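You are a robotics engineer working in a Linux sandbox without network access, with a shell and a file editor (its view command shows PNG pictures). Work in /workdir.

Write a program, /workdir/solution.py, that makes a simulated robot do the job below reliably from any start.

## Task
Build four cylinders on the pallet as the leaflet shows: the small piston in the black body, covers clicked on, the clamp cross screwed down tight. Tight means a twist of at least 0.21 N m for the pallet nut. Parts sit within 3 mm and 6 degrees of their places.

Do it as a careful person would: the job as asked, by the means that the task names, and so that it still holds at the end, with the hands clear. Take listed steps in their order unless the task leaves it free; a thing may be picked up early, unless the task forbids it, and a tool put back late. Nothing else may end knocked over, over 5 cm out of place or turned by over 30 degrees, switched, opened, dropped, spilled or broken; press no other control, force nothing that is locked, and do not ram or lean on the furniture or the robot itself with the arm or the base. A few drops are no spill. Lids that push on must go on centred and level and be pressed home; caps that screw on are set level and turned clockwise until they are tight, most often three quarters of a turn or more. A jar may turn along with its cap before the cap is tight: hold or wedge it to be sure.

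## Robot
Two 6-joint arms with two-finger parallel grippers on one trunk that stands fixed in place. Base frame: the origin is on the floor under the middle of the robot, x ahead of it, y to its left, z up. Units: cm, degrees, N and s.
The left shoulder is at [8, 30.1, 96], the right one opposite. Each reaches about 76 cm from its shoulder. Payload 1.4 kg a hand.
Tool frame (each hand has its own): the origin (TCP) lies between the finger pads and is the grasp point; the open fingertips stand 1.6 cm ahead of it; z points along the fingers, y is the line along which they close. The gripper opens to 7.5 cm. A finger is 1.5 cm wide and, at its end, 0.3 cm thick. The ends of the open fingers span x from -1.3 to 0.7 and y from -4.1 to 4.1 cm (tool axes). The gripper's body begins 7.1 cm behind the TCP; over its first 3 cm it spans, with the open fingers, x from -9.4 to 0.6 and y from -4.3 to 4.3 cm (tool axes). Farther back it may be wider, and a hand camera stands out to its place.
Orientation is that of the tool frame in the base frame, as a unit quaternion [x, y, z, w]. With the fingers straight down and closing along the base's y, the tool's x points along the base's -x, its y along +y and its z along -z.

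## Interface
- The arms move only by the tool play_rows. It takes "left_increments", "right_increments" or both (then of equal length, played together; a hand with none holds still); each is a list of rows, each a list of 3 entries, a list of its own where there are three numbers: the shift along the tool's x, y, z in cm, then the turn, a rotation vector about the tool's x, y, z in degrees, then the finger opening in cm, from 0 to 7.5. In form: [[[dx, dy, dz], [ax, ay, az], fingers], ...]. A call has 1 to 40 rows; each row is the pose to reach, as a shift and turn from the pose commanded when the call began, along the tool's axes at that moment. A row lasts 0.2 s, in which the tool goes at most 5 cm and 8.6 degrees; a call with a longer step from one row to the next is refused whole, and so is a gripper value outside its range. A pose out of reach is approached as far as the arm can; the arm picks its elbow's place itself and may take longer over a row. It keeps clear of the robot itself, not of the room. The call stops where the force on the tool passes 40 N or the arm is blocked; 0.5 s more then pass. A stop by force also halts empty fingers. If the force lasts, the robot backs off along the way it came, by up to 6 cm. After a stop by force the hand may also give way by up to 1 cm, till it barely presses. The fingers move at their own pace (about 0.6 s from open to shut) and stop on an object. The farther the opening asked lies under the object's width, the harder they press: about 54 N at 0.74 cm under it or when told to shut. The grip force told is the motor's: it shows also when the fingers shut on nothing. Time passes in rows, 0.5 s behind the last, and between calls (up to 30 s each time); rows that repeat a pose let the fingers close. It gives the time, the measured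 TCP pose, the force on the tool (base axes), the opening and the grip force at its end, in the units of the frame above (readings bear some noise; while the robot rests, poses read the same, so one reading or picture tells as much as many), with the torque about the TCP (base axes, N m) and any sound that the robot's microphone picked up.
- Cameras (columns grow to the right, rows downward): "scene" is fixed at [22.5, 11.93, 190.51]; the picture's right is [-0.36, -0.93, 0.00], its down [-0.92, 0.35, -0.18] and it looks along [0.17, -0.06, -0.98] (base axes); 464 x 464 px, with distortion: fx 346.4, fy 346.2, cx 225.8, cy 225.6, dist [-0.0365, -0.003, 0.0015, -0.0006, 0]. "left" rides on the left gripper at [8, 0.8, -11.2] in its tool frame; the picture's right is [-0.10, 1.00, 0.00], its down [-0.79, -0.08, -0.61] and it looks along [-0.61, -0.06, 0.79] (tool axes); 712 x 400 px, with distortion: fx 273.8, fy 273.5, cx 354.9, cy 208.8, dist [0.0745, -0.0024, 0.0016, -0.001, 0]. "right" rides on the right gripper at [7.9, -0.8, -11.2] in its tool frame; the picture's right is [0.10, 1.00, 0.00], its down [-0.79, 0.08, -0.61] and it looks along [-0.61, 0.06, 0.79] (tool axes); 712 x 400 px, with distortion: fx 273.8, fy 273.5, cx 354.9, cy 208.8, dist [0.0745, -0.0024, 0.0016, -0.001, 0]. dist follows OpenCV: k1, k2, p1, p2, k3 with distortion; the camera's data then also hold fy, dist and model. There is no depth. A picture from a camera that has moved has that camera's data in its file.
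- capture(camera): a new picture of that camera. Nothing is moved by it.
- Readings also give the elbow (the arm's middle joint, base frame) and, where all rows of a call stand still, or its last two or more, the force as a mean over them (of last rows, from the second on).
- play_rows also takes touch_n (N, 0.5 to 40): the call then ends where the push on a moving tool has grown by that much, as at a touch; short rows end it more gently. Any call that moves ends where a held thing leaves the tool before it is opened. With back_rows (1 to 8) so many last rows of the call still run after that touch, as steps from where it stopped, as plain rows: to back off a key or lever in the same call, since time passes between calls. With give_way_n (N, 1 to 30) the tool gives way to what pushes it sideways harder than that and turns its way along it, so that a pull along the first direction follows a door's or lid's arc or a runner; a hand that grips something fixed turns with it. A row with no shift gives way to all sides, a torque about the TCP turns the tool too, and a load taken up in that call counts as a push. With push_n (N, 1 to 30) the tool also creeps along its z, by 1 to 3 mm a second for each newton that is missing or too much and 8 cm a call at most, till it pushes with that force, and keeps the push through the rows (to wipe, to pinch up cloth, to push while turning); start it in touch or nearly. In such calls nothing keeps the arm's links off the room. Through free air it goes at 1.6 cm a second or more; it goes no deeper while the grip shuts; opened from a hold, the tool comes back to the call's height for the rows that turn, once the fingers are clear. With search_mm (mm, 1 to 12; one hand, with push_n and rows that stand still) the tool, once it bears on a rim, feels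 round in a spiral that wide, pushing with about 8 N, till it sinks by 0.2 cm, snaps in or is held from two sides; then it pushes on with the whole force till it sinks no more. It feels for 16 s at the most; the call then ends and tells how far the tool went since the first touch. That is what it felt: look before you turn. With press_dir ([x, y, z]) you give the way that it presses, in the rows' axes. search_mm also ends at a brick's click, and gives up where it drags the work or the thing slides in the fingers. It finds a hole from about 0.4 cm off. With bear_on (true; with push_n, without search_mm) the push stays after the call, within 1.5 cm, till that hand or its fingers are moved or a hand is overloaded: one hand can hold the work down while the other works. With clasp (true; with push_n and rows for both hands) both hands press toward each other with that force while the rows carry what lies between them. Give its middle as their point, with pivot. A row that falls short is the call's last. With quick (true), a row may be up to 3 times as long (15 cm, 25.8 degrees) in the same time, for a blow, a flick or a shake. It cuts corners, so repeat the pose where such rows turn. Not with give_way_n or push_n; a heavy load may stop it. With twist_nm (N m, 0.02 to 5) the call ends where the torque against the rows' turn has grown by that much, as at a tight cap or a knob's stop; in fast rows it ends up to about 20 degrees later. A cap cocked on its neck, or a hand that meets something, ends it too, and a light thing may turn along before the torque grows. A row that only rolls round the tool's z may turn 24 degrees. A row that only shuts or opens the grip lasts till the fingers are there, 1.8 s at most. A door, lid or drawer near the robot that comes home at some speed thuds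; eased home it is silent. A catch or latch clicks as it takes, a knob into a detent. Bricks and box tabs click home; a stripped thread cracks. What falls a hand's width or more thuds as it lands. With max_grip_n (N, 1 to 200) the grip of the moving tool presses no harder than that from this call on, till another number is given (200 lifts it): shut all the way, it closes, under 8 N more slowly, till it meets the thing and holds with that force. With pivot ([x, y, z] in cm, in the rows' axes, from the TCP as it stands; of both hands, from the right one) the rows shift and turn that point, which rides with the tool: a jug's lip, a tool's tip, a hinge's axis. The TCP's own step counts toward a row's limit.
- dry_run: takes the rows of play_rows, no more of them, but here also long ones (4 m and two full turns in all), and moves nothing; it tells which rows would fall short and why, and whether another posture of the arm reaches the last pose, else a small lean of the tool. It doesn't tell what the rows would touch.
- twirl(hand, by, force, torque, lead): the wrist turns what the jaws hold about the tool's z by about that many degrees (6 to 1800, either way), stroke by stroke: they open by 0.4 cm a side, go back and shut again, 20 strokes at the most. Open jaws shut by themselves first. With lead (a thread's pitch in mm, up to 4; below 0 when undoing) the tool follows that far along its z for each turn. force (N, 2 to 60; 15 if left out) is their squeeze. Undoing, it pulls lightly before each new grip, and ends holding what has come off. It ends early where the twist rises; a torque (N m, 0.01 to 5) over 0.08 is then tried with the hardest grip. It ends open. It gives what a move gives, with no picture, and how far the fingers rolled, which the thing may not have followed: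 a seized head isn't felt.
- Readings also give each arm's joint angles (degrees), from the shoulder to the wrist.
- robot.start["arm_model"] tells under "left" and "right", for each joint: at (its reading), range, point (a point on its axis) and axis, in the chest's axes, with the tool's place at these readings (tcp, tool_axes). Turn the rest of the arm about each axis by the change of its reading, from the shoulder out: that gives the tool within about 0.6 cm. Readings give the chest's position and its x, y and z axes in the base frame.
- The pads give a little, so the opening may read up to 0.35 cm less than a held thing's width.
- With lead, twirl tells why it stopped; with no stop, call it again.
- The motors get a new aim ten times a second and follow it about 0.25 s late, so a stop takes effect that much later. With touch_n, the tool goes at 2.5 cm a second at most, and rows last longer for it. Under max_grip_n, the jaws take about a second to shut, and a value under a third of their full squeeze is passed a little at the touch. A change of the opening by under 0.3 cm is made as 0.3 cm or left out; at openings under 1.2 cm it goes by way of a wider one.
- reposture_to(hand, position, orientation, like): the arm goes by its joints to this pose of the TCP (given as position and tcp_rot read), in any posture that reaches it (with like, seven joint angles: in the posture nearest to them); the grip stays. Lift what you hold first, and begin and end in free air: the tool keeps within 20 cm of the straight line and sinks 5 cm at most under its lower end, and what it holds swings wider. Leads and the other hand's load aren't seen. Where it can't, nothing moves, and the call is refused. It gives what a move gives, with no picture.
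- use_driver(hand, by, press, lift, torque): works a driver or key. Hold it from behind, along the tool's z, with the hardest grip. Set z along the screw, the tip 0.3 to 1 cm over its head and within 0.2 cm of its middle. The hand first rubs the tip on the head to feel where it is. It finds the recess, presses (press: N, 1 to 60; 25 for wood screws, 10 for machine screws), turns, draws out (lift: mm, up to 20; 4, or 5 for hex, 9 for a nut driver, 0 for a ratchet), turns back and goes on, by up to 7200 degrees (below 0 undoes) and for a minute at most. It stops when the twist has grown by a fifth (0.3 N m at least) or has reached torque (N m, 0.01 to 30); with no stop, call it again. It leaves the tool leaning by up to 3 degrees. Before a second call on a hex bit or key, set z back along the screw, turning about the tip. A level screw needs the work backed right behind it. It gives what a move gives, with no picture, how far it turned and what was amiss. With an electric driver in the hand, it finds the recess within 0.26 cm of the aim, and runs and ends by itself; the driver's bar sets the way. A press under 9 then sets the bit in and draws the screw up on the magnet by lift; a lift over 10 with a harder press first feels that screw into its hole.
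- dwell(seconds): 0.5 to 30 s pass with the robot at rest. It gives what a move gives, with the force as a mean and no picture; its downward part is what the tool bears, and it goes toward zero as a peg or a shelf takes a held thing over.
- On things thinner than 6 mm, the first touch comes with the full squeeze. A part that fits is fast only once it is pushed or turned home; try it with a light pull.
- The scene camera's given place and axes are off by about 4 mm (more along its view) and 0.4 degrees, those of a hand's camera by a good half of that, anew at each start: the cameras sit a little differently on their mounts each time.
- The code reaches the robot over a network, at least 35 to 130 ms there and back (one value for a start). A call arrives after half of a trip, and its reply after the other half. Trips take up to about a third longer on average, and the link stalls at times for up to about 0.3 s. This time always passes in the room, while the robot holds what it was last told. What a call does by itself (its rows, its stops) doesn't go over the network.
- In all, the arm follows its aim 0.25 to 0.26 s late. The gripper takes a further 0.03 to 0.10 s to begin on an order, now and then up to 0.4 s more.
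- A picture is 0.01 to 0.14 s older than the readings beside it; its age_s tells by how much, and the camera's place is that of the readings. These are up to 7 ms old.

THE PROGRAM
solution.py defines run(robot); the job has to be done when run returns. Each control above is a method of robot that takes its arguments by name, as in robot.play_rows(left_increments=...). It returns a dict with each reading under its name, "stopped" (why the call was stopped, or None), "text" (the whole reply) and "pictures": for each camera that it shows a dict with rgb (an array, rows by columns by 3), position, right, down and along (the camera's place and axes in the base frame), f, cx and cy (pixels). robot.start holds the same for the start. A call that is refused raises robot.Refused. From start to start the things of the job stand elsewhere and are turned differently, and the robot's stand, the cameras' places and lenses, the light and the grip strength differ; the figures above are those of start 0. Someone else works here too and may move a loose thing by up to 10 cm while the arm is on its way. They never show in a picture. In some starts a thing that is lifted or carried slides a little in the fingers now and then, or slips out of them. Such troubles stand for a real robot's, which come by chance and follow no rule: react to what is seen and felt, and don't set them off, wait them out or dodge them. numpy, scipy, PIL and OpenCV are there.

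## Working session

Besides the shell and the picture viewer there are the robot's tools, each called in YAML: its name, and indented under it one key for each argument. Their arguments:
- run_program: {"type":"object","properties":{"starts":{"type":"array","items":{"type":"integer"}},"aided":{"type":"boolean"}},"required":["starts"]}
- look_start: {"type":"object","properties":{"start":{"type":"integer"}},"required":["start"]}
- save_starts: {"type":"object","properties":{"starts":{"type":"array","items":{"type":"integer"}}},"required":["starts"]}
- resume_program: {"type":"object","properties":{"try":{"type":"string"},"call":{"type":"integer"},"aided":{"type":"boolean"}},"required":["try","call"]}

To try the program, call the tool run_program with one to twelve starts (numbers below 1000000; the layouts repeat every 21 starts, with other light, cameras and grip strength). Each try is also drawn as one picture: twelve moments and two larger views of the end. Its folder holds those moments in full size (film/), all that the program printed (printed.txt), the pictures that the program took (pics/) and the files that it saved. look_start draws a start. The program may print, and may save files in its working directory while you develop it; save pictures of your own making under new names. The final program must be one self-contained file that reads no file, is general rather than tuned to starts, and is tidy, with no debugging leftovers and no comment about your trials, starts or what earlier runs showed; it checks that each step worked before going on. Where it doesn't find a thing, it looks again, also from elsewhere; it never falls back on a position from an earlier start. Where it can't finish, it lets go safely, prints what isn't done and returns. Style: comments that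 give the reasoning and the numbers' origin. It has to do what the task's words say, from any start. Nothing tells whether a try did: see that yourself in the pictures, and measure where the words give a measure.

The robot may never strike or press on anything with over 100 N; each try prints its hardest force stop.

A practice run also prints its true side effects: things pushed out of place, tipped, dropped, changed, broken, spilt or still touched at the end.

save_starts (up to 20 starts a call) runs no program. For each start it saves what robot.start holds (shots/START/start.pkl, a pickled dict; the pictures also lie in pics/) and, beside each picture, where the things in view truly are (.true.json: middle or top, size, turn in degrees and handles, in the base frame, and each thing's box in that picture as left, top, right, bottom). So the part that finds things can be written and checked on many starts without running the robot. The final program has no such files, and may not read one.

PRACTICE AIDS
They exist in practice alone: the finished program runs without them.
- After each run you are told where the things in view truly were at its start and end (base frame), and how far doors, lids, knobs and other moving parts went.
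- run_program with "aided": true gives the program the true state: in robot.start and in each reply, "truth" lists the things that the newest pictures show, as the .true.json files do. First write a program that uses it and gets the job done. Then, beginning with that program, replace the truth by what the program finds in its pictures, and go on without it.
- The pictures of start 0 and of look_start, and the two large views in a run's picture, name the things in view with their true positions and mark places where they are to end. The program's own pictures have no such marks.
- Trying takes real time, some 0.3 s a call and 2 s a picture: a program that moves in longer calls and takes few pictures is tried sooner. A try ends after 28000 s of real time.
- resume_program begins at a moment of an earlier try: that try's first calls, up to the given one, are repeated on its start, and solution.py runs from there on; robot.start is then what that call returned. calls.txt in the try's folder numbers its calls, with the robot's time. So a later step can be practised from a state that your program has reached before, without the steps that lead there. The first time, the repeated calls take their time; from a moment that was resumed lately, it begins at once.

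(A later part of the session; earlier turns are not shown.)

```bash
cd /workdir; sed -n 1,300p src/s80_job.py
```

```text
# ---------------------------------------------------------------- the job


def note(*words):
    pass


class Seat:
    """Where a part belongs: over a point of another thing.  Heights are those of its underside in that thing's frame:
    at home, where it first meets something on the way down, and where the fingers let it go.  From up to slack above
    that, it falls or is pressed the rest of the way."""

    def __init__(self, kind, parent, spot, home, entry, release=None, slack=0.3):
        self.kind, self.parent, self.spot, self.slack = kind, parent, spot, slack
        self.home, self.entry, self.release = home, entry, home if release is None else release
        self.thing = None

    def at(self, height):
        return self.parent.at @ pose((*self.spot, height))

    def holds(self, at):
        """Whether a part at this pose has found the way in, so that pressing would bring it home."""
        askew = abs(wrap(yaw_of(at) - yaw_of(self.parent.at), self.kind.period)) if self.kind.period else 0
        return norm((at - self.at(0))[:2, 3]) < 0.4 and at[2, 3] < self.at(self.entry)[2, 3] + 0.2 and lean_of(at) < 20 and askew < 5


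class Job:
    # Where each hand looks from: the bearing (outward) and distance from its arm's root, the height, the yaw off that
    # bearing and the tilt.  The first views show the base plate, and the postures differ enough to tell the errors.
    OUTLOOKS = ((-25, 47, 92, -25, 15), (-38, 41, 95, 0, 5), (-48, 32, 95, 25, -8), (-12, 27, 95, 0, -12),
                (22, 33, 95, 10, 0), (3, 45, 95, 0, 12))
    PARK = (25, 30, 97, 0, 0)

    def __init__(self, robot):
        self.world = World()
        self.arms = [Arm(robot, self.world, name) for name in ("left", "right")]
        self.planner = Planner(self.world, self.arms)
        self.parked, self.drawn = set(), []
        self.to_do = ["the pallet on the pins", "the bodies in their rings", "the pistons", "the springs", "the covers clicked on",
                      "the clamp cross", "the nut screwed tight"]

    @staticmethod
    def outlook(arm, bearing, distance, height, yaw, tilt):
        place = root_of(arm.side) * [1, 1, 0] + turn(UP * arm.side * bearing)[:, 0] * distance + UP * height
        return pose(place, orient(arm.side * (bearing + yaw), tilt))

    def park(self, arm):
        if arm not in self.parked:
            arm.travel(self.outlook(arm, *self.PARK), self.planner.room())
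            self.parked.add(arm)

    def travel(self, arm, goal, opening=None):
        """Only one arm works at a time; the other waits at its own side."""
        self.park(self.arms[arm is self.arms[0]])
        self.parked.discard(arm)
        arm.travel(goal, self.planner.room(), opening)

    def working(self):
        return min(self.arms, key=lambda arm: arm in self.parked)

    def survey(self):
        """Finds each camera's place on its hand, the base plate, the arms' errors and the parts."""
        world = self.world
        # The hands start high above the bench, but one may be in the other's way.
        for arm in self.arms:
            arm.play(line(arm.aim, self.outlook(arm, *self.PARK), 4.6))
        for askew in (0, -12, 12):
            shots = [(arm.eye, *shot) for arm in self.arms for shot in self.sweep(arm, askew)]
            # All else is measured against the base plate, so a picture that shows it comes first.
            for k, shot in enumerate(shots):
                for base in world.discover(world.open_view(*shot), [BASE])[:1]:
                    base.placed, votes = True, 0
                    for view in (world.open_view(*shot) for shot in shots[k:] + shots[:k]):
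                        world.learn(view)
                        votes += world.judge_pins(view, base) if base in view.poses and view.shows(base) else 0
                        new = world.discover(view, KINDS[1:])
                        note("new", votes, [(t.kind.name, t.at[:2, 3]) for t in new])
                    base.at = base.at @ upright(0, 0, 0, 0 if votes > 0 else 180)
                    note("counts", [(k.name, len(self.world.all_of(k))) for k in KINDS if len(self.world.all_of(k)) != k.count])
                    return
        raise Hopeless("the base plate isn't to be seen")

    def sweep(self, arm, askew):
        """One hand's round of pictures, each with its reading.  They also tell where its camera sits."""
        shots = []
        for bearing, *rest in self.OUTLOOKS:
            rows = line(arm.aim, self.outlook(arm, bearing + askew, *rest), 4.6)
            arm.play(rows + rows[-1:])
            shots.append(arm.picture())
        arm.play(line(arm.aim, self.outlook(arm, *self.PARK), 4.6))
        self.parked.add(arm)
        arm.eye.mount, share = fit_mount([Picture(data) for data, _ in shots], arm.eye.given_mount, arm.width)
        note("mount", step_of(arm.eye.given_mount @ inv(arm.eye.mount)), share)
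        return shots

    def look(self, arm, scatter=None):
        """A picture from where the hand is.  What isn't where it was, or is still missing, is looked for in it."""
        view = arm.look(scatter)
        kinds = [kind for kind in KINDS if sum(not t.misses for t in self.world.all_of(kind)) < kind.count and kind not in self.world.dropped]
        if kinds:
            new = self.world.discover(view, kinds)
            note("looked for", [k.name for k in kinds], "new", [(t.kind.name, t.at[:2, 3]) for t in new])
        return view

    def look_at(self, place, yaw=0, scatter=None):
        """A picture of a place on the bench, taken from 15 cm before it by the nearer arm."""
        arm = min(self.arms, key=lambda arm: norm((place[:2] - root_of(arm.side)[:2])) - 6 * (arm not in self.parked))
        out = place[:2] - root_of(arm.side)[:2]
        bearing = np.degrees(np.arctan2(out[1], out[0]))
        distance = np.clip(norm(out) - 8, 26, 58)
        # The camera, 8 cm behind and 11 cm above the tool, looks 38 degrees farther ahead than the fingers point.
        tilt = np.clip(np.degrees(np.arctan2(norm(out) - distance + 8, 25)) - 30 + np.clip(distance - 42, 0, 20), -15, 30)
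        at = self.outlook(arm, arm.side * bearing, distance, 89, 0, tilt)
        spin = upright(*place[:2], 0, yaw) @ inv(upright(*place[:2], 0))
        self.travel(arm, arm.within_reach(spin @ at), 7.5)
        return self.look(arm, scatter)

    def free(self, kind):
        return [t for t in self.world.all_of(kind) if not (t.placed or t.misses)]

    def outposts(self, kind, count):
        """Places and yaws to look for a part: from three sides round where the last ones have gone from, then all over the bench."""
        near = [place + by for place in self.world.gone.get(kind, [])[-count:] for by in ((0, 0), (-7, 7), (-7, -7), (8, 0))]
        bench = [np.array([x, y], float) for y in (52, 32, 12, -8, -28, -48) for x in (30, 48, 66)]
        return [(place, yaw) for places in (near, bench) for yaw in (0, 35, -35) for place in places]

    def spot_fallen(self, view, kind, place, also=()):
        """The part that this view shows lying about, or None.  One outline suits many poses, so two more views decide."""
        world = self.world
        searches = [world.loose_search(view)]
        at = world.discover_fallen(searches, kind, place, 18, also)
        if at is not None:
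            note("FALLEN?", kind.name, at[:3, 3], "lean %.0f" % lean_of(at))
            place = carry(at, UP * kind.height / 2)[:2]
            searches += [world.loose_search(self.look_at(place, yaw)) for yaw in (40, -40)]
            at = world.discover_fallen(searches, kind, place, 5, [at, *also])
        if at is None or len(self.free(kind)) + sum(t.placed for t in world.all_of(kind)) >= kind.count:
            return None
        note("FALLEN", kind.name, at[:3, 3], "lean %.0f" % lean_of(at))
        thing = world.add(kind, at)
        if kind.fallen(at):
            world.lay(thing, at, (0.15, 0.15, 0.15, 3, 3, 3))
        else:
            world.put(thing, pose((*at[:2, 3], TABLE_Z), at[:3, :3]), 0.2)
        return thing

    def trace(self, seat=None):
        """Looks where the parts that have just fallen are.  Returns the one that has fallen into the seat, or None."""
        world, lucky = self.world, None
        while world.dropped:
            kind = world.dropped[-1]
            also = [seat.at(height) for height in {seat.home, seat.release}] if seat and seat.kind is kind else []
            found = (self.spot_fallen(self.look_at(place, yaw), kind, place, also) for place, yaw in self.outposts(kind, 1))
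            thing = next(filter(None, found), None)
            if thing and also and seat.holds(thing.at):
                world.put(thing, thing.at, 0.1)
                thing.placed, lucky = True, thing
            world.dropped.pop()
        return lucky

    def find(self, kind):
        """Looks for a free part, standing or fallen."""
        for thing in [t for t in self.world.all_of(kind) if t.misses]:
            self.world.gone.setdefault(kind, []).append(thing.at[:2, 3])
        for place, yaw in self.outposts(kind, 2):
            view = self.look_at(place, yaw)
            if self.free(kind) or self.spot_fallen(view, kind, place) or self.free(kind):
                return
        raise Hopeless(f"no {kind.name} is to be seen")

    def choose(self, seat, askew):
        """The first hop for the free part of the right kind that is easiest to bring.  A fallen one comes first, since it
        may lie in the way."""
        kind, planner = seat.kind, self.planner
        if not self.free(kind):
            self.find(kind)
        goal, rise = seat.at(seat.release), seat.entry - seat.release + HOVER
        for fallen in (True, False):
            things = [thing for thing in self.free(kind) if kind.fallen(thing.at) == fallen]
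            steady = [thing for thing in things if lean_of(thing.at) < 35]
            hop = cheapest(planner.plan(thing, goal, rise, False, askew) for thing in steady)
            if not (hop and hop.cost < HOP_COST + 2):
                hop = (cheapest(planner.plan(thing, goal, rise, True, askew) for thing in steady)
                       or cheapest(planner.turn_over(thing, TAKE_GAP) for thing in things if fallen and not kind.period)
                       or cheapest(planner.turn_over(thing, TAKE_GAP / 3) for thing in things if fallen and not kind.period)
                       or cheapest(map(planner.make_way, steady)))
            if hop:
                return hop
        raise Hopeless(f"no {kind.name} is within reach")

    def take(self, hop):
        """Takes the part up.  Returns False where it or its neighbours weren't where they had been seen."""
        thing, arm, kind, eye = hop.thing, hop.arm, hop.thing.kind, hop.arm.eye
        note("HOP", thing.kind.name, thing.at[:2, 3], arm.name, "cost %.1f" % hop.cost, "tilt %.0f" % (180 - lean_of(hop.axes)), "yaw %.0f" % (yaw_of(hop.axes) % 360 - 180), type(hop.grip).__name__, "lean %.0f to %.0f" % (lean_of(thing.at), lean_of(hop.goal)), hop.goal[:3, 3], hop.last)
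        planned = thing.at

        def grip():
            return arm.within_reach(hop.grip.pose(thing.at, hop.axes), 51.55)

        def as_planned():
            view = self.look(arm)
            gap = self.planner.room_round(thing).clearance(grip(), hand_points(arm.width, eye.mount))
            note("gap", gap, "miss", (arm.tool() - grip())[:3, 3])
            return (view.shows(thing) and thing in self.world.things and thing.kind is kind and gap > 0.1
                    and norm((thing.at - planned)[:2, 3]) < 1.5)

        self.world.stir(thing, 0.1)
        self.travel(arm, arm.within_reach(moved(grip(), UP * max(4.5, kind.height - hop.grip.height + 1.5))), hop.grip.opening)
        if not as_planned():
            return False
        if arm.go(moved(grip(), UP * 0.5), 1.2):
            raise Trouble(f"the hand met something over the {kind.name}")
        arm.settle(grip(), 0.08, 0.08)
        if not as_planned():
            return False
        arm.settle(grip(), 0.1, 0.1)
        arm.grip(0)
        if not -0.5 < arm.width - kind.width < 0.2:
            arm.grip(hop.grip.opening)
            thing.misses += 1
            return False
        # The fingers centre the part between them.
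        hold = inv(arm.tool()) @ thing.at
        axis_at_pads = carry(hold, UP * (hop.grip.height + 0.7))
        note("taken", kind.name, "width", arm.width, "off", axis_at_pads)
        eye.load, eye.girth = thing, kind.width
        eye.taken = eye.hold = moved(hold, (0, -axis_at_pads[1], 0))
        arm.go(moved(arm.tool(), UP * 1.2), 0.6, learn=0)
        self.look(arm)
        return True

    def insert(self, arm, seat, yaw):
        """Lowers the part in the fingers onto its seat, turned to about that yaw."""
        eye, kind = arm.eye, seat.kind
        outward = unit((seat.at(0)[:3, 3] - root_of(arm.side)) * [1, 1, 0])

        def aim(height):
            at = seat.at(height)
            return upright(*at[:3, 3] + offset, yaw + (wrap(yaw_of(at) - yaw, kind.period) if kind.period else 0)) @ inv(eye.hold)

        # On a rim the soft arm slides outward sooner than inward, so the first aim lies a little short.
        offset = -0.05 * outward
        self.travel(arm, arm.within_reach(aim(seat.entry + HOVER)))
        for along, across in ((-0.05, 0), (-0.05, 0), (-0.25, 0), (0.15, 0), (-0.05, 0.22), (-0.05, -0.22)):
            offset = along * outward + across * np.cross(UP, outward)
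            self.line_up(arm, lambda above: aim(seat.entry + above))
            first = max(seat.entry - 0.6, seat.release)
            if self.lower(arm, aim, first, min(seat.slack, 0.3)):
                # From here on the part is guided.  Pulling it up again could lift what it sits in.
                if first > seat.release:
                    self.lower(arm, aim, seat.release, seat.slack)
                return
            arm.go(arm.within_reach(aim(seat.entry + HOVER + 0.3)), 0.8, learn=0)
        raise Trouble(f"the {kind.name} doesn't go in")

    def line_up(self, arm, aim):
        """Comes down in steps to just over the seat, each step making up for what the last one missed.  Friction holds
        the joints back by the same amount only while they keep their direction, so a miss at the end means a new run."""
        for last_run in (False, False, True):
            self.look(arm)
            arm.go(aim(1.35), 0.5)
            arm.go(aim(0.9), 0.5)
            self.look(arm)
            arm.go(aim(0.55), 0.5, 0.7)
            arm.go(aim(0.22), 0.5, 0.6)
            miss = (arm.tool() - aim(0.22))[:3, 3]
            note("m4", miss)
            if norm(miss[:2]) < 0.13 or last_run:
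                return
            arm.go(arm.within_reach(aim(HOVER + 0.3)), 0.8, learn=0)

    def lower(self, arm, aim, goal, slack):
        """Goes down till the part is within slack of the goal's height.  Returns False if it stays held up."""
        def above():
            return (arm.tool() - aim(goal))[2, 3]

        for attempt in range(3):
            if attempt == 2:
                # It may have slid down in the fingers, and be lower than it is thought to be.
                self.look(arm)
            if attempt and above() > slack:
                note("wiggle", above())
                arm.wiggle(aim(goal + above()))
            stopped = arm.go(aim(goal - 0.05), 0.35, learn=0)
            note("down to", goal, (arm.tool() - aim(goal))[:3, 3])
            if stopped or above() < slack:
                return not stopped
        return False

    def let_go(self, arm):
        thing = arm.eye.load
        self.world.put(thing, arm.tool() @ arm.eye.hold, 0.1)
        arm.eye.load = None
        arm.grip(thing.kind.width + LEAVE_GAP)

    def press(self, thing, forces):
        """Presses on the part's top with both fingertips, harder and harder till it snaps.  Returns False if it can't."""
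        opening, top = thing.kind.press
        posture = self.planner.press_posture(thing.at[:3, 3] + UP * top, opening, self.working())
        if not posture:
```

```bash
cd /workdir; sed -n 301,600p src/s80_job.py
```

```text
            return False
        arm, axes = posture
        snaps = arm.snaps

        def aim(above):
            return tip_pose(thing.at[:3, 3] + UP * (top + above), axes)

        note("PRESS", thing.kind.name, arm.name, "tilt %.0f" % (180 - lean_of(aim(0))))
        self.travel(arm, arm.within_reach(aim(HOVER + 0.6)), opening)
        self.look(arm, {thing: UNSEATED})
        for above in (1.4, 0.8, 0.3):
            arm.go(aim(above), 0.5)
        arm.wiggle(aim(0))
        rest = arm.aim
        for force in forces:
            stopped = arm.play(line(arm.aim, arm.pushing(aim(-0.1), -UP * force), 0.9, 2.5))
            note("pressed", force, (arm.tool() - aim(0))[:3, 3])
            if arm.snaps > snaps or stopped:
                break
        if not arm.halted:
            arm.play(line(arm.aim, rest, 1.5))
        arm.rise(3.0)
        return True

    def snaps(self):
        return sum(arm.snaps for arm in self.arms)

    def seen_at(self, thing):
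        """The part's pose as the hand over it sees it, or else from two other sides; None if it isn't there."""
        for yaw in (None, 30, -30):
            view = self.look_at(thing.at[:2, 3], yaw, {thing: UNSEATED}) if yaw else self.look(self.working(), {thing: UNSEATED})
            if thing.kind is SPRING:
                share, count, at = self.world.confirm(view, SPRING, thing.at, [thing])
                note("spring", share, count)
                if share >= least_share(SPRING) and count >= 3:
                    return thing.at
            elif thing in view.poses and view.shows(thing):
                return view.poses[thing]
        return None

    def seated(self, thing, seat, snaps):
        """Looks whether the part that was let go sits at home, and presses it down while it doesn't."""
        kind = thing.kind
        for attempt in range(4):
            at = self.seen_at(thing)
            if at is None:
                note("NOT SEEN", kind.name)
                self.world.drop(thing)
                return False
            off = (at - seat.at(seat.home))[:3, 3]
            note("stands", kind.name, off, "lean %.1f" % lean_of(at))
            clicked = kind is not COVER or self.snaps() > snaps or attempt and off[2] < 0.1
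            # The task allows 0.3 cm and 6 degrees; a picture tells them to 0.1 cm and a degree.
            if clicked and norm(off[:2]) < 0.25 and off[2] < 0.2 and lean_of(at) < 4:
                thing.at[2, 3] = seat.at(seat.home)[2, 3]
                return True
            if kind is NUT:
                raise Trouble(f"the nut sticks {off[2]:.1f} cm above the clamp cross")
            thing.at[2, 3] = max(at[2, 3], seat.at(seat.home)[2, 3])
            # Covers snap at 15 to 25 N; whatever else hangs needs only a nudge.
            if attempt == 3 or not seat.holds(at) or not self.press(thing, (12, 16, 20, 24, 28) if kind is COVER else (4 + 3 * attempt,)):
                break
            if self.snaps() > snaps:
                thing.at[2, 3] = seat.at(seat.home)[2, 3]
        self.world.lay(thing, at)
        thing.placed = False
        return False

    def start_thread(self, arm):
        """Turns the nut up to 60 degrees in the grip that brought it, so that it can be let go."""
        arcs = [arm.tool() @ arm.eye.hold @ upright(0, 0, -0.15, -by) @ inv(arm.eye.hold) for by in np.arange(7.5, 61, 7.5)]
        stretch, spare = arm.strain(np.array(arcs))
        count = max(1, np.cumprod((stretch < 50.5) & (spare > 3)).sum())
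        arm.play([arm.trimmed(arm.errors.read(arm.within_reach(at))) for at in arcs[:count]], twist_nm=0.15)

    def screw_down(self, nut, seat):
        """Turns the nut clockwise about the post, stroke by stroke, till it is tight."""
        arm, tilt, end, start = self.planner.strokes(seat.at(seat.home)[:3, 3])

        def yaw_now():
            return wrap(yaw_of(arm.tool()) + 180)

        def at(yaw, up=0.0):
            return Grip(NUT).pose(pose((*seat.at(0)[:2, 3], nut.at[2, 3] + up)), orient(yaw, tilt))

        def arc(yaws, up=0.0):
            return [arm.trimmed(arm.errors.read(at(yaw, up))) for yaw in yaws]

        def steps(to, step):
            return np.linspace(yaw_now(), to, int(abs(to - yaw_now()) / step) + 2)[1:]

        note("strokes", arm.name, tilt, start, end)
        self.travel(arm, arm.within_reach(at(start, 3.0)), NUT.width + SWING_GAP)
        self.look(arm, {nut: UNSEATED})
        arm.go(at(start, 0.4), 0.8)
        idle, twists, turned = [], [], 0.0
        # The thread is 0.75 cm long at a pitch of 0.125 cm: six turns.
        while turned < 9 * 360:
            view = self.look(arm, {nut: UNSEATED})
            nut.at[2, 3] = view.poses.get(nut, nut.at)[2, 3]
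            note("STROKE", "turned %.0f" % turned, "height %.2f" % (nut.at - seat.parent.at)[2, 3], idle[-1:])
            arm.settle(at(start), 0.12, 0.2, 3)
            arm.grip(0)
            if not -0.5 < arm.width - NUT.width < 0.2:
                raise Trouble("the fingers missed the nut")
            # The twist grows by 0.017 N m a degree once the nut bears, so the last bit is felt in small steps.
            if twists or arm.play(arc(steps(end, 7.5), -0.15), twist_nm=0.15):
                for _ in range(40):
                    if yaw_now() < end + 3 or np.mean(([0, 0] + twists)[-2:]) > TIGHT:
                        break
                    arm.play(arc([yaw_now() - 4 - 6 * max(twists[-1:] + [0])]))
                    twists.append(arm.torque[2] - np.median(idle or [0.05]))
                    note("twist", yaw_now(), twists[-1])
            else:
                idle.append(arm.torque[2])
            stroke, tight = start - yaw_now(), np.mean(([0, 0] + twists)[-2:]) > TIGHT
            if twists:
                arm.play([arm.reading])
                twists = twists if twists[-1] > 0.1 else []
            arm.grip(NUT.width + SWING_GAP)
            turned += stroke
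            nut.at[2, 3] = max(nut.at[2, 3] - 0.125 * stroke / 360, seat.at(seat.home)[2, 3])
            if tight:
                arm.rise(3.5)
                return
            arm.play(arc(np.r_[steps(start - 6, 8.0), start - 2, start, start]))
        raise Trouble("the nut doesn't get tight")

    def deliver(self, hop, seat):
        """Carries the part in the fingers to its seat and lets it go there."""
        thing, arm = hop.thing, hop.arm
        try:
            self.insert(arm, seat, yaw_of(hop.goal))
            if thing.kind is NUT:
                self.start_thread(arm)
        except Dropped:
            # If it was already on its way into the seat, it has most likely fallen in.
            off = (arm.tool() @ arm.eye.hold - seat.at(seat.entry))[:3, 3]
            if norm(off[:2]) > 0.3 or off[2] > 0:
                raise
        self.let_go(arm)
        thing.placed = True
        self.world.stir(seat.parent, 0.03)
        if thing.kind not in (COVER, NUT):
            thing.at[2, 3] = seat.at(seat.home)[2, 3]
        arm.rise(3.5)

    def put_down(self, arm, at):
        """Leaves the part in the fingers at this pose.  One that leans will settle, and has to be looked for again."""
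        thing = arm.eye.load

        def aim(above):
            return arm.within_reach(moved(at @ inv(arm.eye.hold), UP * above), 51.55)

        self.travel(arm, arm.within_reach(aim(HOVER)))
        self.look(arm)
        arm.go(aim(1.0), 0.5)
        arm.go(aim(0.4), 0.5, 0.7)
        if not self.lower(arm, aim, 0, 0.4):
            raise Trouble(f"something is under the {thing.kind.name}")
        self.let_go(arm)
        thing.at[2, 3] = at[2, 3]
        if thing.kind.fallen(at):
            self.world.drop(thing)
        arm.rise(3.5)
        self.look(arm)

    def recover(self, arm, origin):
        """Gets the hand empty after a trouble: a part that it still holds goes back where it came from."""
        eye = arm.eye
        for _ in range(3):
            thing = eye.load
            try:
                if thing and arm.width < 0.4:
                    note("DROPPED", thing.kind.name, (arm.tool() @ eye.hold)[:3, 3])
                    thing.at, eye.load = arm.tool() @ eye.hold, None
                    self.world.drop(thing)
                elif thing and arm.width < eye.girth - 0.6:
                    # The pallet has slid so far that the fingers have caught its post by the thin end.
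                    note("THREAD", arm.width)
                    eye.girth = arm.width
                    eye.taken = eye.hold = eye.hold @ pose(-UP * (SHOULDER + 0.7 - carry(inv(eye.hold), PAD)[2]))
                if eye.load:
                    arm.rise(3.0)
                    self.look(arm)
                    self.put_down(arm, origin)
                return
            except Trouble as trouble:
                note("RECOVER", trouble)
        if eye.load:
            # As a last resort it is set down on whatever is under it.
            thing = eye.load
            arm.go(moved(arm.tool(), UP * (TABLE_Z - thing.kind.lowest(arm.tool() @ eye.hold))), 0.5, touch_n=6)
            self.let_go(arm)
            self.world.drop(thing)

    def carry_out(self, hop, seat=None):
        """One hop.  Whatever goes wrong in it, the hand is empty afterwards."""
        try:
            if self.take(hop):
                self.deliver(hop, seat) if hop.last else self.put_down(hop.arm, hop.goal)
        except Trouble:
            self.recover(self.working(), hop.thing.at)
            raise

    def bring(self, seat):
        """Brings a part to its seat.  After a failure, grips from another side are liked best."""
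        thing, failures, snaps = None, 0, self.snaps()
        for _ in range(24):
            try:
                thing = self.trace(seat) or thing
                if not (thing in self.world.things and thing.placed):
                    hop = self.choose(seat, (0, 30, -30)[failures % 3])
                    thing = hop.thing
                    self.carry_out(hop, seat)
                if thing.placed and seat.kind is NUT:
                    self.screw_down(thing, seat)
                if thing.placed and self.seated(thing, seat, snaps):
                    seat.thing = thing
                    return
            except Trouble as trouble:
                note("FAILURE", trouble)
                failures += 1
                if failures == 8 or isinstance(trouble, Hopeless):
                    raise
                self.draw_back()
        raise Trouble(f"the {seat.kind.name} doesn't stay in its place")

    def draw_back(self):
        """Opens the empty hand a little and lifts it off whatever it has met."""
        arm = self.working()
        if arm not in self.parked and arm.tool()[2, 3] < TABLE_Z + 12:
            arm.grip(arm.width + 0.6)
            arm.rise(3.0)

    def draw_in(self):
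        """Brings those parts nearer that the growing work could put out of reach."""
        for _ in range(8):
            try:
                self.trace()
                room = self.planner.final_room()
                far = [t for kind in KINDS[2:] for t in self.free(kind) if self.drawn.count(t) < 2 and not kind.fallen(t.at)
                       and self.planner.least_cost(kind, t.at, room) > HOP_COST]
                hop = cheapest(map(self.planner.make_way, far))
                if not hop:
                    return
                self.drawn.append(hop.thing)
                self.carry_out(hop)
            except Trouble as trouble:
                note("FAILURE", trouble)
                self.draw_back()

    def fill(self, seats):
        """The far seats come first, so that the hand needn't reach over what it has just placed."""
        self.draw_in()
        for seat in sorted(seats, key=lambda seat: -seat.at(0)[0, 3]):
            self.bring(seat)
        del self.to_do[0]
        return [seat.thing for seat in seats]

    def build(self):
        middle, rod_top = (0, 0), BORE_FLOOR + LARGE_PISTON.height
        [pallet] = self.fill([Seat(PALLET, self.world.all_of(BASE)[0], middle, BASE_TOP, 2.51)])
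        bodies = self.fill([Seat(BODIES[stuff], pallet, spot, DECK, 1.56) for spot, stuff in NESTS])
        self.fill([Seat(SMALL_PISTON if body.kind is BODIES[BLACK] else LARGE_PISTON, body, middle, BORE_FLOOR, 2.8, slack=0.8) for body in bodies])
        self.fill([Seat(SPRING, body, middle, BORE_FLOOR + HEAD_TOP, rod_top, BODY_TOP) for body in bodies])
        self.fill([Seat(COVER, body, middle, BODY_TOP - PLUG, rod_top, BODY_TOP - 0.15) for body in bodies])
        self.fill([Seat(CROSS, pallet, middle, 4.9, POST_TOP)])
        self.fill([Seat(NUT, pallet, middle, 7.12, POST_TOP, 7.8, 0.2)])

    def retire(self):
        """Takes the hands away from the work, empty, whatever has happened before."""
        for arm in sorted(self.arms, key=lambda arm: arm in self.parked):
            try:
                if arm.eye.load:
                    self.recover(arm, arm.eye.load.at)
                self.draw_back()
                self.park(arm)
            except Trouble as trouble:
                print(f"The {arm.name} hand isn't back at its side, since {trouble}.")


# How far a part that was just let go may be from where it should be: cm and degrees.
UNSEATED = np.array([0.05, 0.05, 0.3, 1.5, 1.5, 0.3])
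TIGHT = 0.36


def run(robot):
    job = Job(robot)
    try:
        job.survey()
        job.build()
        print("The four cylinders are built and clamped.")
    except Exception as trouble:
        print(f"Stopped, since {trouble}.  Not done: {', '.join(job.to_do)}.")
        note("TROUBLE", trouble, "" if isinstance(trouble, Trouble) else __import__("traceback").format_exc())
    job.retire()
```

```bash
cd /workdir; cat tmp/lg.sh; cat tmp/key.sh; cat dev_tail.py; tmp/lg.sh 019_start43 30 150 200 | head -150
```

```text
#!/bin/bash
awk -v a=$2 -v b=$3 '{n=substr($1,2)+0} n>=a && n<=b' /workdir/runs/$1/log.txt | sed -E 's/ +/ /g; s/\[ /[/g; s/ \]/]/g; s/([^0-9])0\.([0-9])/\1.\2/g' | cut -c1-${4:-150}
#!/bin/bash
# key.sh RUN from to pattern
awk -v a=$2 -v b=$3 '{n=substr($1,2)+0} n>=a && n<=b' /workdir/runs/$1/log.txt | grep -E "${4:-HOP|TROUBLE|FAILURE|RECOVER|PRESS|wiggle|down to|taken|stands|DROP|pressed|STROKE|strokes|NOT SEEN|hangs}" | sed -E 's/ +/ /g; s/\[ /[/g; s/ \]/]/g; s/([^0-9])0\.([0-9])/\1.\2/g; s/9999+[0-9]//; s/0000+[0-9]//' | cut -c1-${5:-110}


# ================================================================ development harness (not part of the final program)
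import pickle as _pickle, time as _time, traceback as _tb, os as _os, sys as _sys
np.set_printoptions(suppress=True, linewidth=200, precision=2)
cv2.setNumThreads(1)
class _Rec:
    def __init__(s, robot):
        s.r, s.start, s.Refused, s.n, s.t = robot, robot.start, robot.Refused, 0, 0.0
        s.f = open('rec.pkl', 'wb'); s.put('start', {}, robot.start)
    def put(s, name, kw, rep):
        out = dict(rep)
        out['pictures'] = {c: {**p, 'rgb': cv2.imencode('.png', p['rgb'], [cv2.IMWRITE_PNG_COMPRESSION, 1])[1]} for c, p in rep.get('pictures', {}).items()}
        _pickle.dump((name, kw, out), s.f); s.f.flush()
    def __getattr__(s, name):
        def call(**kw):
            s.n += 1
            try: rep = getattr(s.r, name)(**kw)
            except s.Refused as e:
                s.put(name, kw, {'refused': str(e)}); raise
            s.t = rep.get('t', s.t); s.put(name, kw, rep); return rep
        return call
_R = [None]; _LOG = [None]
def note(*a):
    print('[%d %.0f]' % (_R[0].n, _R[0].t), *a, file=_LOG[0] or _sys.stdout, flush=True)
_play = Arm.play
def _p(self, readings, opening=None, **o):
    try: r = _play(self, readings, opening, **o); return r
    finally:
        extra = [l for l in self.text.split('\n') if not l.startswith(('left_', 'right_', 't:', 'chest', 'left joints', 'right joints'))]
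        note('   ', self.name[0], len(readings), 'rows', (self.tool()[:3, 3]), 'lag', (self.aim - self.reading)[:3, 3], 'F', self.force, 'T', self.torque, 'w', self.width, o or '', extra or '')
Arm.play = _p
_learn = World.learn
def _l(self, view, scatter=None):
    before = view.camera() @ inv(view.eye.mount); _learn(self, view, scatter); after = view.camera() @ inv(view.eye.mount)
    note('    look', 'shift', (after - before)[:3, 3], turn_of(after @ inv(before)), ' '.join('%s%s:%.2f/%d' % ('*' if t is view.eye.load else '', t.kind.name.replace(' ', '')[:6], view.shares[t], view.counts[t]) for t in view.shares if t and view.counts[t] >= 3))
    im = (255 * (view.picture.raw / 255.) ** 0.75).astype(np.uint8)
    im = cv2.resize(im, None, fx=2, fy=2, interpolation=cv2.INTER_CUBIC)
    for f in (getattr(view, 'fit', None), getattr(view, 'load_fit', None)):
      if f is not None and f.edges is not None:
        e = f.edges; st = np.array(f.poses)[e.owner]; X = np.einsum('kij,kj->ki', st[:, :3, :3], e.own) + st[:, :3, 3]
        for uv, ok in zip(view.picture.project(X), f.found):
            cv2.circle(im, tuple(np.rint(((uv + 0.5) * 2 - 0.5) * 8).astype(int).tolist()), 6, (0, 255, 0) if ok else (255, 0, 255), -1, cv2.LINE_AA, 3)
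    _os.makedirs('look', exist_ok=True); cv2.imwrite('look/%04d.jpg' % _R[0].n, im[::-1, ::-1, ::-1], [cv2.IMWRITE_JPEG_QUALITY, 85])
World.learn = _l
_KN = {k.name: k for k in KINDS}
def _dump(job):
    w = job.world
    _os.makedirs('state', exist_ok=True)
    _pickle.dump(dict(things=[{**vars(t), 'kind': t.kind.name} for t in w.things], doubt=w.doubt, bare=w.bare, parked=[a in job.parked for a in job.arms],
        arms=[dict(aim=a.aim, opening=a.opening, mount=a.eye.mount, given=a.eye.given_mount, gain=a.eye.gain, values=a.errors.values, posture=a.errors.posture) for a in job.arms]),
        open('state/%d.pkl' % _R[0].n, 'wb'))
def _restore(robot, path):
    S = _pickle.load(open(path, 'rb')); start = robot.start
    robot.start = {**robot.dwell(seconds=0.5), 'pictures': {c: robot.capture(camera=c)['pictures'][c] for c in ('left', 'right')}}
    job = Job(robot); w = job.world; w.doubt, w.bare = S['doubt'], S['bare']
    for d in S['things']:
        t = Thing(_KN[d['kind']], d['at'], d['slot']); vars(t).update({**d, 'kind': t.kind}); w.things.append(t)
    for a, d, p in zip(job.arms, S['arms'], S['parked']):
        a.aim, a.opening, a.eye.mount, a.eye.given_mount, a.eye.gain, a.errors.values, a.errors.posture = [d[k] for k in 'aim opening mount given gain values posture'.split()]
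        a.eye.opening = a.width
        if p: job.parked.add(a)
    return job
_bring = Job.bring
def _b(self, seat):
    for t in self.world.all_of(seat.kind):
        if t.placed and norm((t.at - seat.at(0))[:2, 3]) < 1.5 and getattr(self, 'resumed', 0): seat.thing = t; return
    self.resumed = 0; _dump(self); return _bring(self, seat)
Job.bring = _b
def _finish(job):
    try: job.build(); print('done')
    except Trouble as t: print('not done', t); note('TROUBLE', t)
    job.retire()
if 'RESUME' in globals():
    def run(robot):
        job = _restore(robot, RESUME); job.resumed = 1
        job.survey = lambda: None
        if 'after' in globals(): after(job)
        else: _finish(job)
_run = run
def run(robot):
    _R[0] = robot if getattr(type(robot), 'replay', 0) is True else _Rec(robot)
    _LOG[0] = open('log.txt', 'w'); t0 = _time.time()
    try: _run(_R[0])
    except Exception: note(_tb.format_exc()); print("\n".join(l[:150] for l in _tb.format_exc().split("\n") if "^^" not in l)[-500:])
    print('real %.0f cpu %.0f' % (_time.time() - t0, _time.process_time()))
[30 24] drift .6175388097763062
[31 26] r 6 rows [32.48 -24.57 95.02] lag [-.07 .18 -.02] F [2.1 .3 -.1] T [-.01 -.01 .01] w 7.51 
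[33 26] drift .6380682587623596
[34 28] r 7 rows [36.38 -42.49 94.98] lag [.22 .13 .02] F [-2.6 1. -.1] T [-.01 .01 -.01] w 7.51 
[36 28] drift .5244863033294678
[37 30] r 5 rows [51.07 -32.37 94.84] lag [-.13 .01 .16] F [-3.5 .4 -.9] T [.02 .01 .01] w 7.51 
[39 30] drift .07606924325227737
[40 31] r 5 rows [33.29 -42.63 96.69] lag [-.1 -.05 .31] F [2.6 .2 1.4] T [.01 .01 -.02] w 7.51 
[40 31] mount [.12 -.04 .44 .08 .19 .26] .9553571428571429
[40 31] look shift [.59 -.23 -.02] [-.46 -1.82 -.44] basepl:.96/227
[40 31] new 13.950000000000006 [('clamp cross', array([61.77, -24.62])), ('cover', array([43.2 , -7.19])), ('cover', array([44.92, -21.44])), ('cover', array([35.82, -20.69])), ('spring', array([39.26
[40 31] look shift [-.24 .27 -.03] [.21 -.17 .08] basepl:.95/178 cover:.98/40 cover:1.00/33 spring:.98/9 spring:.70/11
[40 31] new 23.550000000000004 [('pallet', array([57.86, 26.])), ('large piston', array([41.97, -32.25])), ('small piston', array([41.92, 14.31])), ('spring', array([33.33, -31.82]))]
[40 31] look shift [.12 .1 -0.] [.13 -.42 .45] basepl:.98/39 cover:1.00/32 cover:1.00/12 spring:.77/11 pallet:.94/259 smallp:.97/32 spring:.93/8
[40 31] new 23.550000000000004 [('black body', array([44.19, 22.89]))]
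[40 31] look shift [.11 -.1 .14] [-.29 -.23 .08] basepl:.97/21 cover:1.00/30 pallet:.98/130 smallp:.92/29 blackb:.96/53
[40 31] new 23.550000000000004 [('cover', array([50.75, 41.97])), ('red body', array([45.46, 35.65]))]
[40 31] look shift [-.09 .2 -.12] [-.36 .25 -.04] pallet:.83/376 blackb:.97/52 cover:.97/37 redbod:.96/56
[40 31] new 23.550000000000004 []
[40 31] look shift [.05 -.12 .04] [-.07 -.01 -.09] basepl:.96/123 pallet:.82/470 cover:.88/32
[40 31] new 31.73823529411765 [('red body', array([68.73, 4.24]))]
[40 31] look shift [.14 -.3 -.33] [.18 1.57 .36] basepl:.98/187 clampc:1.00/59 cover:.89/53 spring:.83/13 pallet:.92/109 smallp:.91/34 blackb:.98/37 redbod:.97/43
[40 31] new 43.88497442455244 []
[40 31] look shift [.06 .2 -.1] [-.19 .17 .08] basepl:.96/159 clampc:.97/132 cover:.87/46 cover:.88/8 spring:.72/11 pallet:.96/103 redbod:1.00/6
[40 31] new 48.959260138838154 []
[40 31] look shift [.08 .05 -.03] [.13 -.14 -.12] basepl:.94/17 clampc:.97/58 cover:.93/29 cover:1.00/33 cover:.95/42 spring:.87/10 spring:.89/11 largep:.88/35 spring:.87/10
[40 31] new 48.959260138838154 [('nut', array([53.46, -36.29])), ('spring', array([37.81, -35.22]))]
[40 31] look shift [-.09 .28 .07] [.32 -.01 -.02] cover:.90/40 cover:.89/45 spring:.76/12 largep:1.00/6 smallp:.82/28 spring:.84/13 spring:.94/11
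[40 31] new 48.959260138838154 [('large piston', array([43.88, -41.15])), ('large piston', array([51.76, -42.96]))]
[40 31] look shift [-.25 .06 -.05] [.34 -.18 .13] clampc:.98/135 cover:1.00/35 spring:.79/11 largep:.85/45 spring:.76/7 nut:1.00/8 spring:.70/11 largep:.90/46 largep:.93/39
[40 31] new 48.959260138838154 []
[40 31] look shift [-.07 -.13 -.01] [.07 .06 -.14] basepl:.98/111 clampc:.99/172 redbod:1.00/32 nut:.95/36 largep:.88/45
[40 31] new 55.910107596465274 []
[40 31] counts [('silver body', 0)]
[40 31] HOP red body [68.66 4.17] left cost 3.4 tilt 52 yaw -25 Grip lean 0 to 0 [42. 0. 74.] False
[41 46] l 20 rows [68.24 4.39 81.35] lag [-.03 -.01 -.32] F [5.2 -1.1 .2] T [.05 .08 -.05] w 5.81 
[43 46] drift .5035240054130554
[43 46] look shift [.06 .02 .19] [-.03 -.07 .09] basepl:.99/69 clampc:1.00/41 redbod:.96/120
[43 46] looked for ['silver body'] new []
[43 46] gap 1.4387599 miss [.05 .08 5.01]
[44 48] l 4 rows [68.28 4.43 77.04] lag [-.06 -.1 -.33] F [.1 .6 .9] T [.02 .03 -.04] w 5.81 
[45 48] l 1 rows [68.19 4.35 76.26] lag [0. -.13 -.06] F [-1.2 .8 .2] T [.02 .03 -.04] w 5.81 
[46 49] l 1 rows [68.36 4.29 76.53] lag [-.11 -.09 -.06] F [-1.6 -.2 -.9] T [.01 .02 -.02] w 5.81 
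[47 50] l 1 rows [68.19 4.32 76.31] lag [-.05 -.08 .15] F [7.3 -3.1 -2.5] T [.03 .05 -.04] w 5.81 
[48 51] l 1 rows [68.12 4.39 76.14] lag [.09 -.14 .54] F [.8 -.6 -.2] T [-.02 -.02 .03] w 5.81 
[50 51] drift .5829567909240723
[50 51] look shift [-.06 -0. .05] [-.05 -.04 .05] basepl:.79/157 clampc:1.00/38 redbod:.98/59
[50 51] looked for ['silver body'] new []
[50 51] gap 1.5593799 miss [-.16 .04 -.34]
[51 52] l 1 rows [68.21 4.3 76.68] lag [.1 -.08 .39] F [-1.6 1.6 -.8] T [-.03 -.03 -.01] w 5.81 
[52 53] l 1 rows [68.28 4.5 76.68] lag [.05 -.22 .23] F [1.5 -1.7 0.] T [.04 .06 .02] w 5.81 
[53 54] l 1 rows [68.31 4.26 76.88] lag [-.04 -.13 -.12] F [6.4 -2.6 -2.7] T [.05 .11 .03] w 5.81 
[54 54] l 1 rows [68.26 4.24 76.61] lag [-.07 -.01 -.2] F [-.1 0. .8] T [.04 .05 .01] w 5.81 
[55 56] l 1 rows [68.37 4.23 76.58] lag [-.19 -0. -.17] F [-2.2 1.2 .6] T [-.01 .01 .01] w 3.89 
[55 56] taken red body width 3.89 off [.44 .05 .72]
[56 57] l 2 rows [68.11 4.33 76.69] lag [.2 -.1 .89] F [1.3 -.2 -1.5] T [.01 -.02 .03] w 3.89 
[58 57] drift .5110323429107666
[58 57] hold share 1.00/60 surprise 1.3 loose [-.08 -.02 -.01 -.46 .75 .19] used [-.03 -.01 -0. -.26 .38 .02]
[58 57] look shift [-.03 -.03 -0.] [.02 .13 -.01] *redbod:1.00/60 basepl:.95/163 clampc:.99/43
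[58 57] looked for ['silver body'] new []
[59 61] l 16 rows [41.65 .3 78.6] lag [.11 -.09 -.11] F [-2. 1.4 1.] T [.01 -.02 -.02] w 3.89 
[61 61] drift .23184539377689362
[61 61] hold share .96/83 surprise 2.4 loose [-.02 -.02 -.02 -.58 1.13 .04] used [-0. -.01 -.02 -.45 .91 .01]
[61 61] look shift [-.09 .02 .13] [.02 .03 -.06] *redbod:.96/83 basepl:.97/192 clampc:.91/11 cover:1.00/60 cover:.90/44 cover:.96/44 spring:.94/10 spring:.88/17 largep:.97/23 spring:.65/10 nut:.94/31 
[61 61] looked for ['silver body'] new []
[62 63] l 3 rows [41.68 .26 77.41] lag [.23 -.19 .08] F [-1.2 .8 -.3] T [.02 -.03 .01] w 3.89 
[63 64] l 1 rows [41.87 .11 77.03] lag [.16 -.13 .05] F [1.2 -1.5 -1.1] T [.08 .05 0.] w 3.89 
[64 65] l 2 rows [41.88 .11 76.63] lag [.09 -.09 -.01] F [-.2 -.1 .9] T [.04 .05 .01] w 3.89 
[64 65] down to 0 [.09 -.06 .02]
[65 66] l 1 rows [41.85 .07 76.64] lag [.12 -.05 -.02] F [-1.3 .8 -.6] T [0. 0. -.02] w 4.96 
[66 67] l 5 rows [41.96 .07 79.94] lag [.07 -.14 .25] F [2.4 -2.1 -3.1] T [-.06 -.07 -.01] w 4.96 
[68 67] drift .05061442032456398
[68 67] look shift [-.09 .04 -.03] [.03 .08 -.12] basepl:.98/205 clampc:.92/79 cover:.97/58 cover:.95/44 cover:.94/44 spring:1.00/9 spring:.94/9 largep:.86/26 spring:.72/10 redbod:.96/119 nut:.93/30 s
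[68 67] looked for ['silver body'] new []
[68 67] HOP pallet [57.62 26.05] left cost .3 tilt 30 yaw -20 Grip lean 0 to 0 [56.77 1.98 75.] True
[69 72] l 13 rows [57.41 25.95 85.25] lag [-.04 .18 -.08] F [-1.9 .4 -.2] T [.03 -.02 0.] w 3.37 
[71 72] drift .2167009860277176
[71 72] look shift [.02 -.03 .02] [.03 -.04 .03] basepl:.96/168 pallet:.87/528
[71 72] looked for ['silver body'] new [('silver body', array([63.23, 38.42]))]
[71 72] gap 9.347598 miss [.04 -.2 7.5]
[72 74] l 6 rows [57.33 26.2 78.4] lag [.01 .11 -.2] F [-.6 .8 2.1] T [.02 .08 .04] w 3.37 
[73 75] l 2 rows [57.27 26.27 77.7] lag [.12 -.03 -.12] F [-2.6 -.2 1.1] T [0. .02 .03] w 3.37 
[74 76] l 1 rows [57.51 26.24 77.72] lag [-.01 -.15 -.08] F [-5.1 -.5 1.1] T [.02 -.03 .02] w 3.37 
[75 77] l 1 rows [57.41 26.09 77.68] lag [-.04 -.11 .01] F [1.8 0. -.2] T [.02 -.02 .03] w 3.37 
[76 78] l 1 rows [57.36 26.05 77.64] lag [-.02 -.04 .14] F [.4 0. -.6] T [-.01 -.03 -.01] w 3.37 
[78 78] drift .41773414611816406
[78 78] look shift [0. -.02 -.04] [-.01 .06 .01] basepl:.97/160 pallet:.88/756 silver:.68/59
[78 78] gap 9.347598 miss [-.02 -.08 -.17]
[79 79] l 1 rows [57.24 26.05 77.6] lag [.13 .03 .3] F [1.3 .2 -1.1] T [-.04 .04 -.03] w 3.37 
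[80 80] l 1 rows [57.24 26.09 77.64] lag [.27 .05 .43] F [-4.7 -1.2 .3] T [0. -.06 -.01] w 3.37 
[81 81] l 1 rows [57.56 26.13 77.97] lag [.1 .03 .23] F [-.6 -.2 .1] T [.03 -.01 -.02] w 3.37 
[82 82] l 1 rows [57.47 26.16 77.85] lag [.01 -.01 .15] F [1. .5 -.1] T [.03 -.01 .02] w 3.37 
[83 82] l 1 rows [57.41 26.17 77.75] lag [.07 -.02 .25] F [.4 -.7 -.2] T [-.09 -.12 .03] w 1.52 
[83 82] taken pallet width 1.52 off [.2 -.06 .86]
[84 83] l 2 rows [56.77 26.23 77.92] lag [.66 -.06 1.18] F [2. .1 -3.] T [-.05 -.07 .01] w 1.52 
[86 83] drift .1434013545513153
[86 83] hold share .89/764 surprise .7 loose [.02 .01 .05 .16 .04 .01] used [.01 .01 .04 .15 .02 .01]
[86 83] look shift [-.01 -.03 -.01] [.05 .04 -.02] *pallet:.89/764 basepl:.96/165 silver:.72/58
[87 87] l 13 rows [56.13 2.06 81.85] lag [1.02 -.29 1.42] F [.3 -.2 -2.4] T [-.04 .03 -.03] w 1.52 
[88 87] hold share .89/764 surprise .7 loose [.02 .01 .05 .14 .04 -.02] used [.01 .01 .04 .13 .02 -.02]
[88 87] look shift [-.13 -.06 -.08] [-.03 .07 -.09] *pallet:.89/764 basepl:.99/95 clampc:.94/136 nut:.76/29
[89 88] l 2 rows [56.32 2.15 81.22] lag [1.19 -.31 1.76] F [.3 -.6 -3.] T [-.02 .01 .01] w 1.52 
[90 89] l 1 rows [56.5 2.07 81.15] lag [1.18 -.27 1.56] F [-2.5 1.7 -3.2] T [.05 .01 -.01] w 1.52 
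[91 89] hold share .87/764 surprise .7 loose [.02 .01 .05 .15 .04 -.01] used [.01 .01 .04 .14 .03 -.01]
[91 89] look shift [-.04 -.05 .02] [-.01 .02 -.06] *pallet:.87/764 basepl:.99/94 clampc:1.00/133 nut:.86/29
[92 90] l 1 rows [56.64 2.16 81.03] lag [1.02 -.31 1.29] F [4.6 -3.3 -2.5] T [.03 .09 .03] w 1.52 
[93 91] l 2 rows [56.51 2.14 80.58] lag [1.04 -.32 1.22] F [2.5 -1.6 -3.3] T [0. .04 0.] w 1.55 
[93 91] m4 [.02 .01 .14]
[94 92] l 3 rows [56.8 1.94 80.42] lag [.73 -.15 .43] F [.2 .2 2.7] T [-.09 .08 .01] w 1.52 
[94 92] down to 1.9099999999999997 [.31 -.18 .8]
[94 92] wiggle .796710497459614
[95 96] l 16 rows [56.56 1.96 80.39] lag [-.01 .54 -.35] F [3.2 -1.5 1.9] T [-.27 .04 -.06] w 1.55 
[96 98] l 5 rows [56.73 1.86 80.32] lag [.8 -.06 .53] F [-7. 3.9 1.1] T [-.24 .02 -.06] w 1.55 
[96 98] down to 1.9099999999999997 [.24 -.26 .7]
[97 98] hold share .88/764 surprise 11.2 loose [.05 .05 .15 1.25 -.57 1.57] used [.03 .05 -.3 1.25 -.57 1.57]
[97 98] look shift [.05 .06 .05] [-.06 -0. .07] *pallet:.88/764 basepl:.98/98 clampc:.96/134 nut:1.00/20
[97 98] wiggle .39947835418890065
[98 102] l 16 rows [56.89 2.2 80.38] lag [-.25 .26 -.37] F [-6.2 2.8 -.5] T [-.17 -.03 .02] w 1.52 
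[99 104] l 5 rows [56.87 2.05 80.49] lag [.71 -.26 .71] F [-2.5 1.2 -.2] T [-.17 .04 .04] w 1.55 
[99 104] down to 1.9099999999999997 [.33 -.05 .53]
[100 105] l 4 rows [56.46 2.35 81.82] lag [1.13 -.55 2.22] F [-2.4 2.5 -4.2] T [-.05 -.02 .01] w 1.52 
[101 105] hold share .88/763 surprise .0 loose [0. -0. 0. .01 -.03 .01] used [0. -0. 0. .01 -.03 .01]
[101 105] look shift [.01 .08 -.05] [.03 .04 .07] *pallet:.88/763 basepl:.98/91 clampc:.99/132 nut:.75/28
[102 106] l 2 rows [56.71 2.35 81.78] lag [.88 -.56 1.41] F [.3 .5 -2.3] T [.02 .07 -.01] w 1.55 
[103 107] l 1 rows [56.51 2.28 81.29] lag [.91 -.73 1.59] F [5.7 -3.1 -2.4] T [.01 .05 .02] w 1.55 
[104 107] hold share .88/764 surprise .0 loose [0. 0. 0. .03 -.02 .01] used [0. 0. 0. .03 -.02 .01]
[104 107] look shift [-0. .03 -.06] [.07 .04 .02] *pallet:.88/764 basepl:.98/95 clampc:.99/132 nut:.76/28
[105 108] l 1 rows [56.48 2.13 81.22] lag [.97 -.75 1.48] F [-1.2 .5 -2.4] T [.01 .03 -.01] w 1.55 
[106 109] l 1 rows [56.53 2.01 80.94] lag [.97 -.64 1.35] F [-1. -.1 -2.6] T [.03 .04 -.03] w 1.55 
[106 109] m4 [-.01 -.1 .15]
[107 110] l 3 rows [56.83 1.9 80.43] lag [.67 -.48 .9] F [0. .1 -.7] T [-.05 .03 -.01] w 1.55 
[107 110] down to 1.9099999999999997 [.29 -.21 .47]
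[107 110] wiggle .4651854953905996
[108 114] l 16 rows [56.66 1.88 80.38] lag [-.11 .22 -.18] F [-1.9 1.9 -.8] T [-.15 -.03 0.] w 1.55 
[109 116] l 5 rows [56.77 1.91 80.39] lag [.73 -.49 .94] F [-6.6 3.9 -1.2] T [-.11 -.01 .02] w 1.55 
[109 116] down to 1.9099999999999997 [.23 -.2 .42]
[110 116] hold share .88/763 surprise .0 loose [.01 0. 0. .08 -.05 -.01] used [.01 0. 0. .08 -.05 -.01]
[110 116] look shift [.01 -.04 .07] [-.07 -.03 .01] *pallet:.88/763 basepl:.99/97 clampc:.99/134 nut:.81/31
[110 116] wiggle .4904893337422038
[111 120] l 16 rows [56.7 1.81 80.5] lag [-.14 .29 -.27] F [2.1 -.5 .2] T [-.11 -.04 .02] w 1.55 
[112 122] l 5 rows [56.72 1.76 80.55] lag [.77 -.34 .78] F [2.2 -1.2 -1.] T [-.1 .06 .01] w 1.55 
[112 122] down to 1.9099999999999997 [.18 -.35 .59]
[113 123] l 4 rows [56.45 1.97 81.83] lag [1.06 -.53 2.34] F [.8 -.1 -3.5] T [-.01 -.03 .01] w 1.55 
[114 123] hold share .89/763 surprise .0 loose [.01 0. 0. .09 -.05 -.01] used [.01 0. 0. .08 -.05 -.01]
[114 123] look shift [-.03 .03 -.08] [.04 .03 -.02] *pallet:.89/763 basepl:.99/91 clampc:.98/135 nut:.74/34
[115 124] l 2 rows [56.18 2.07 81.1] lag [1.15 -.53 2.21] F [-5.3 3.4 -4.3] T [0. .01 -.02] w 1.55 
[116 125] l 1 rows [56.3 2.18 81.17] lag [1.22 -.5 1.88] F [-2.3 1.8 -2.6] T [.01 .02 .03] w 1.55 
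[117 125] hold share .89/763 surprise .0 loose [.01 0. 0. .1 -.06 -.02] used [.01 0. 0. .1 -.06 -.02]
[117 125] look shift [-.04 -.03 .02] [-.03 .02 -.02] *pallet:.89/763 basepl:.99/97 clampc:1.00/132 nut:.77/34
[118 126] l 1 rows [56.49 2.11 81.25] lag [1.09 -.41 1.46] F [-.6 .6 -1.6] T [-.02 .03 -.03] w 1.55 
```

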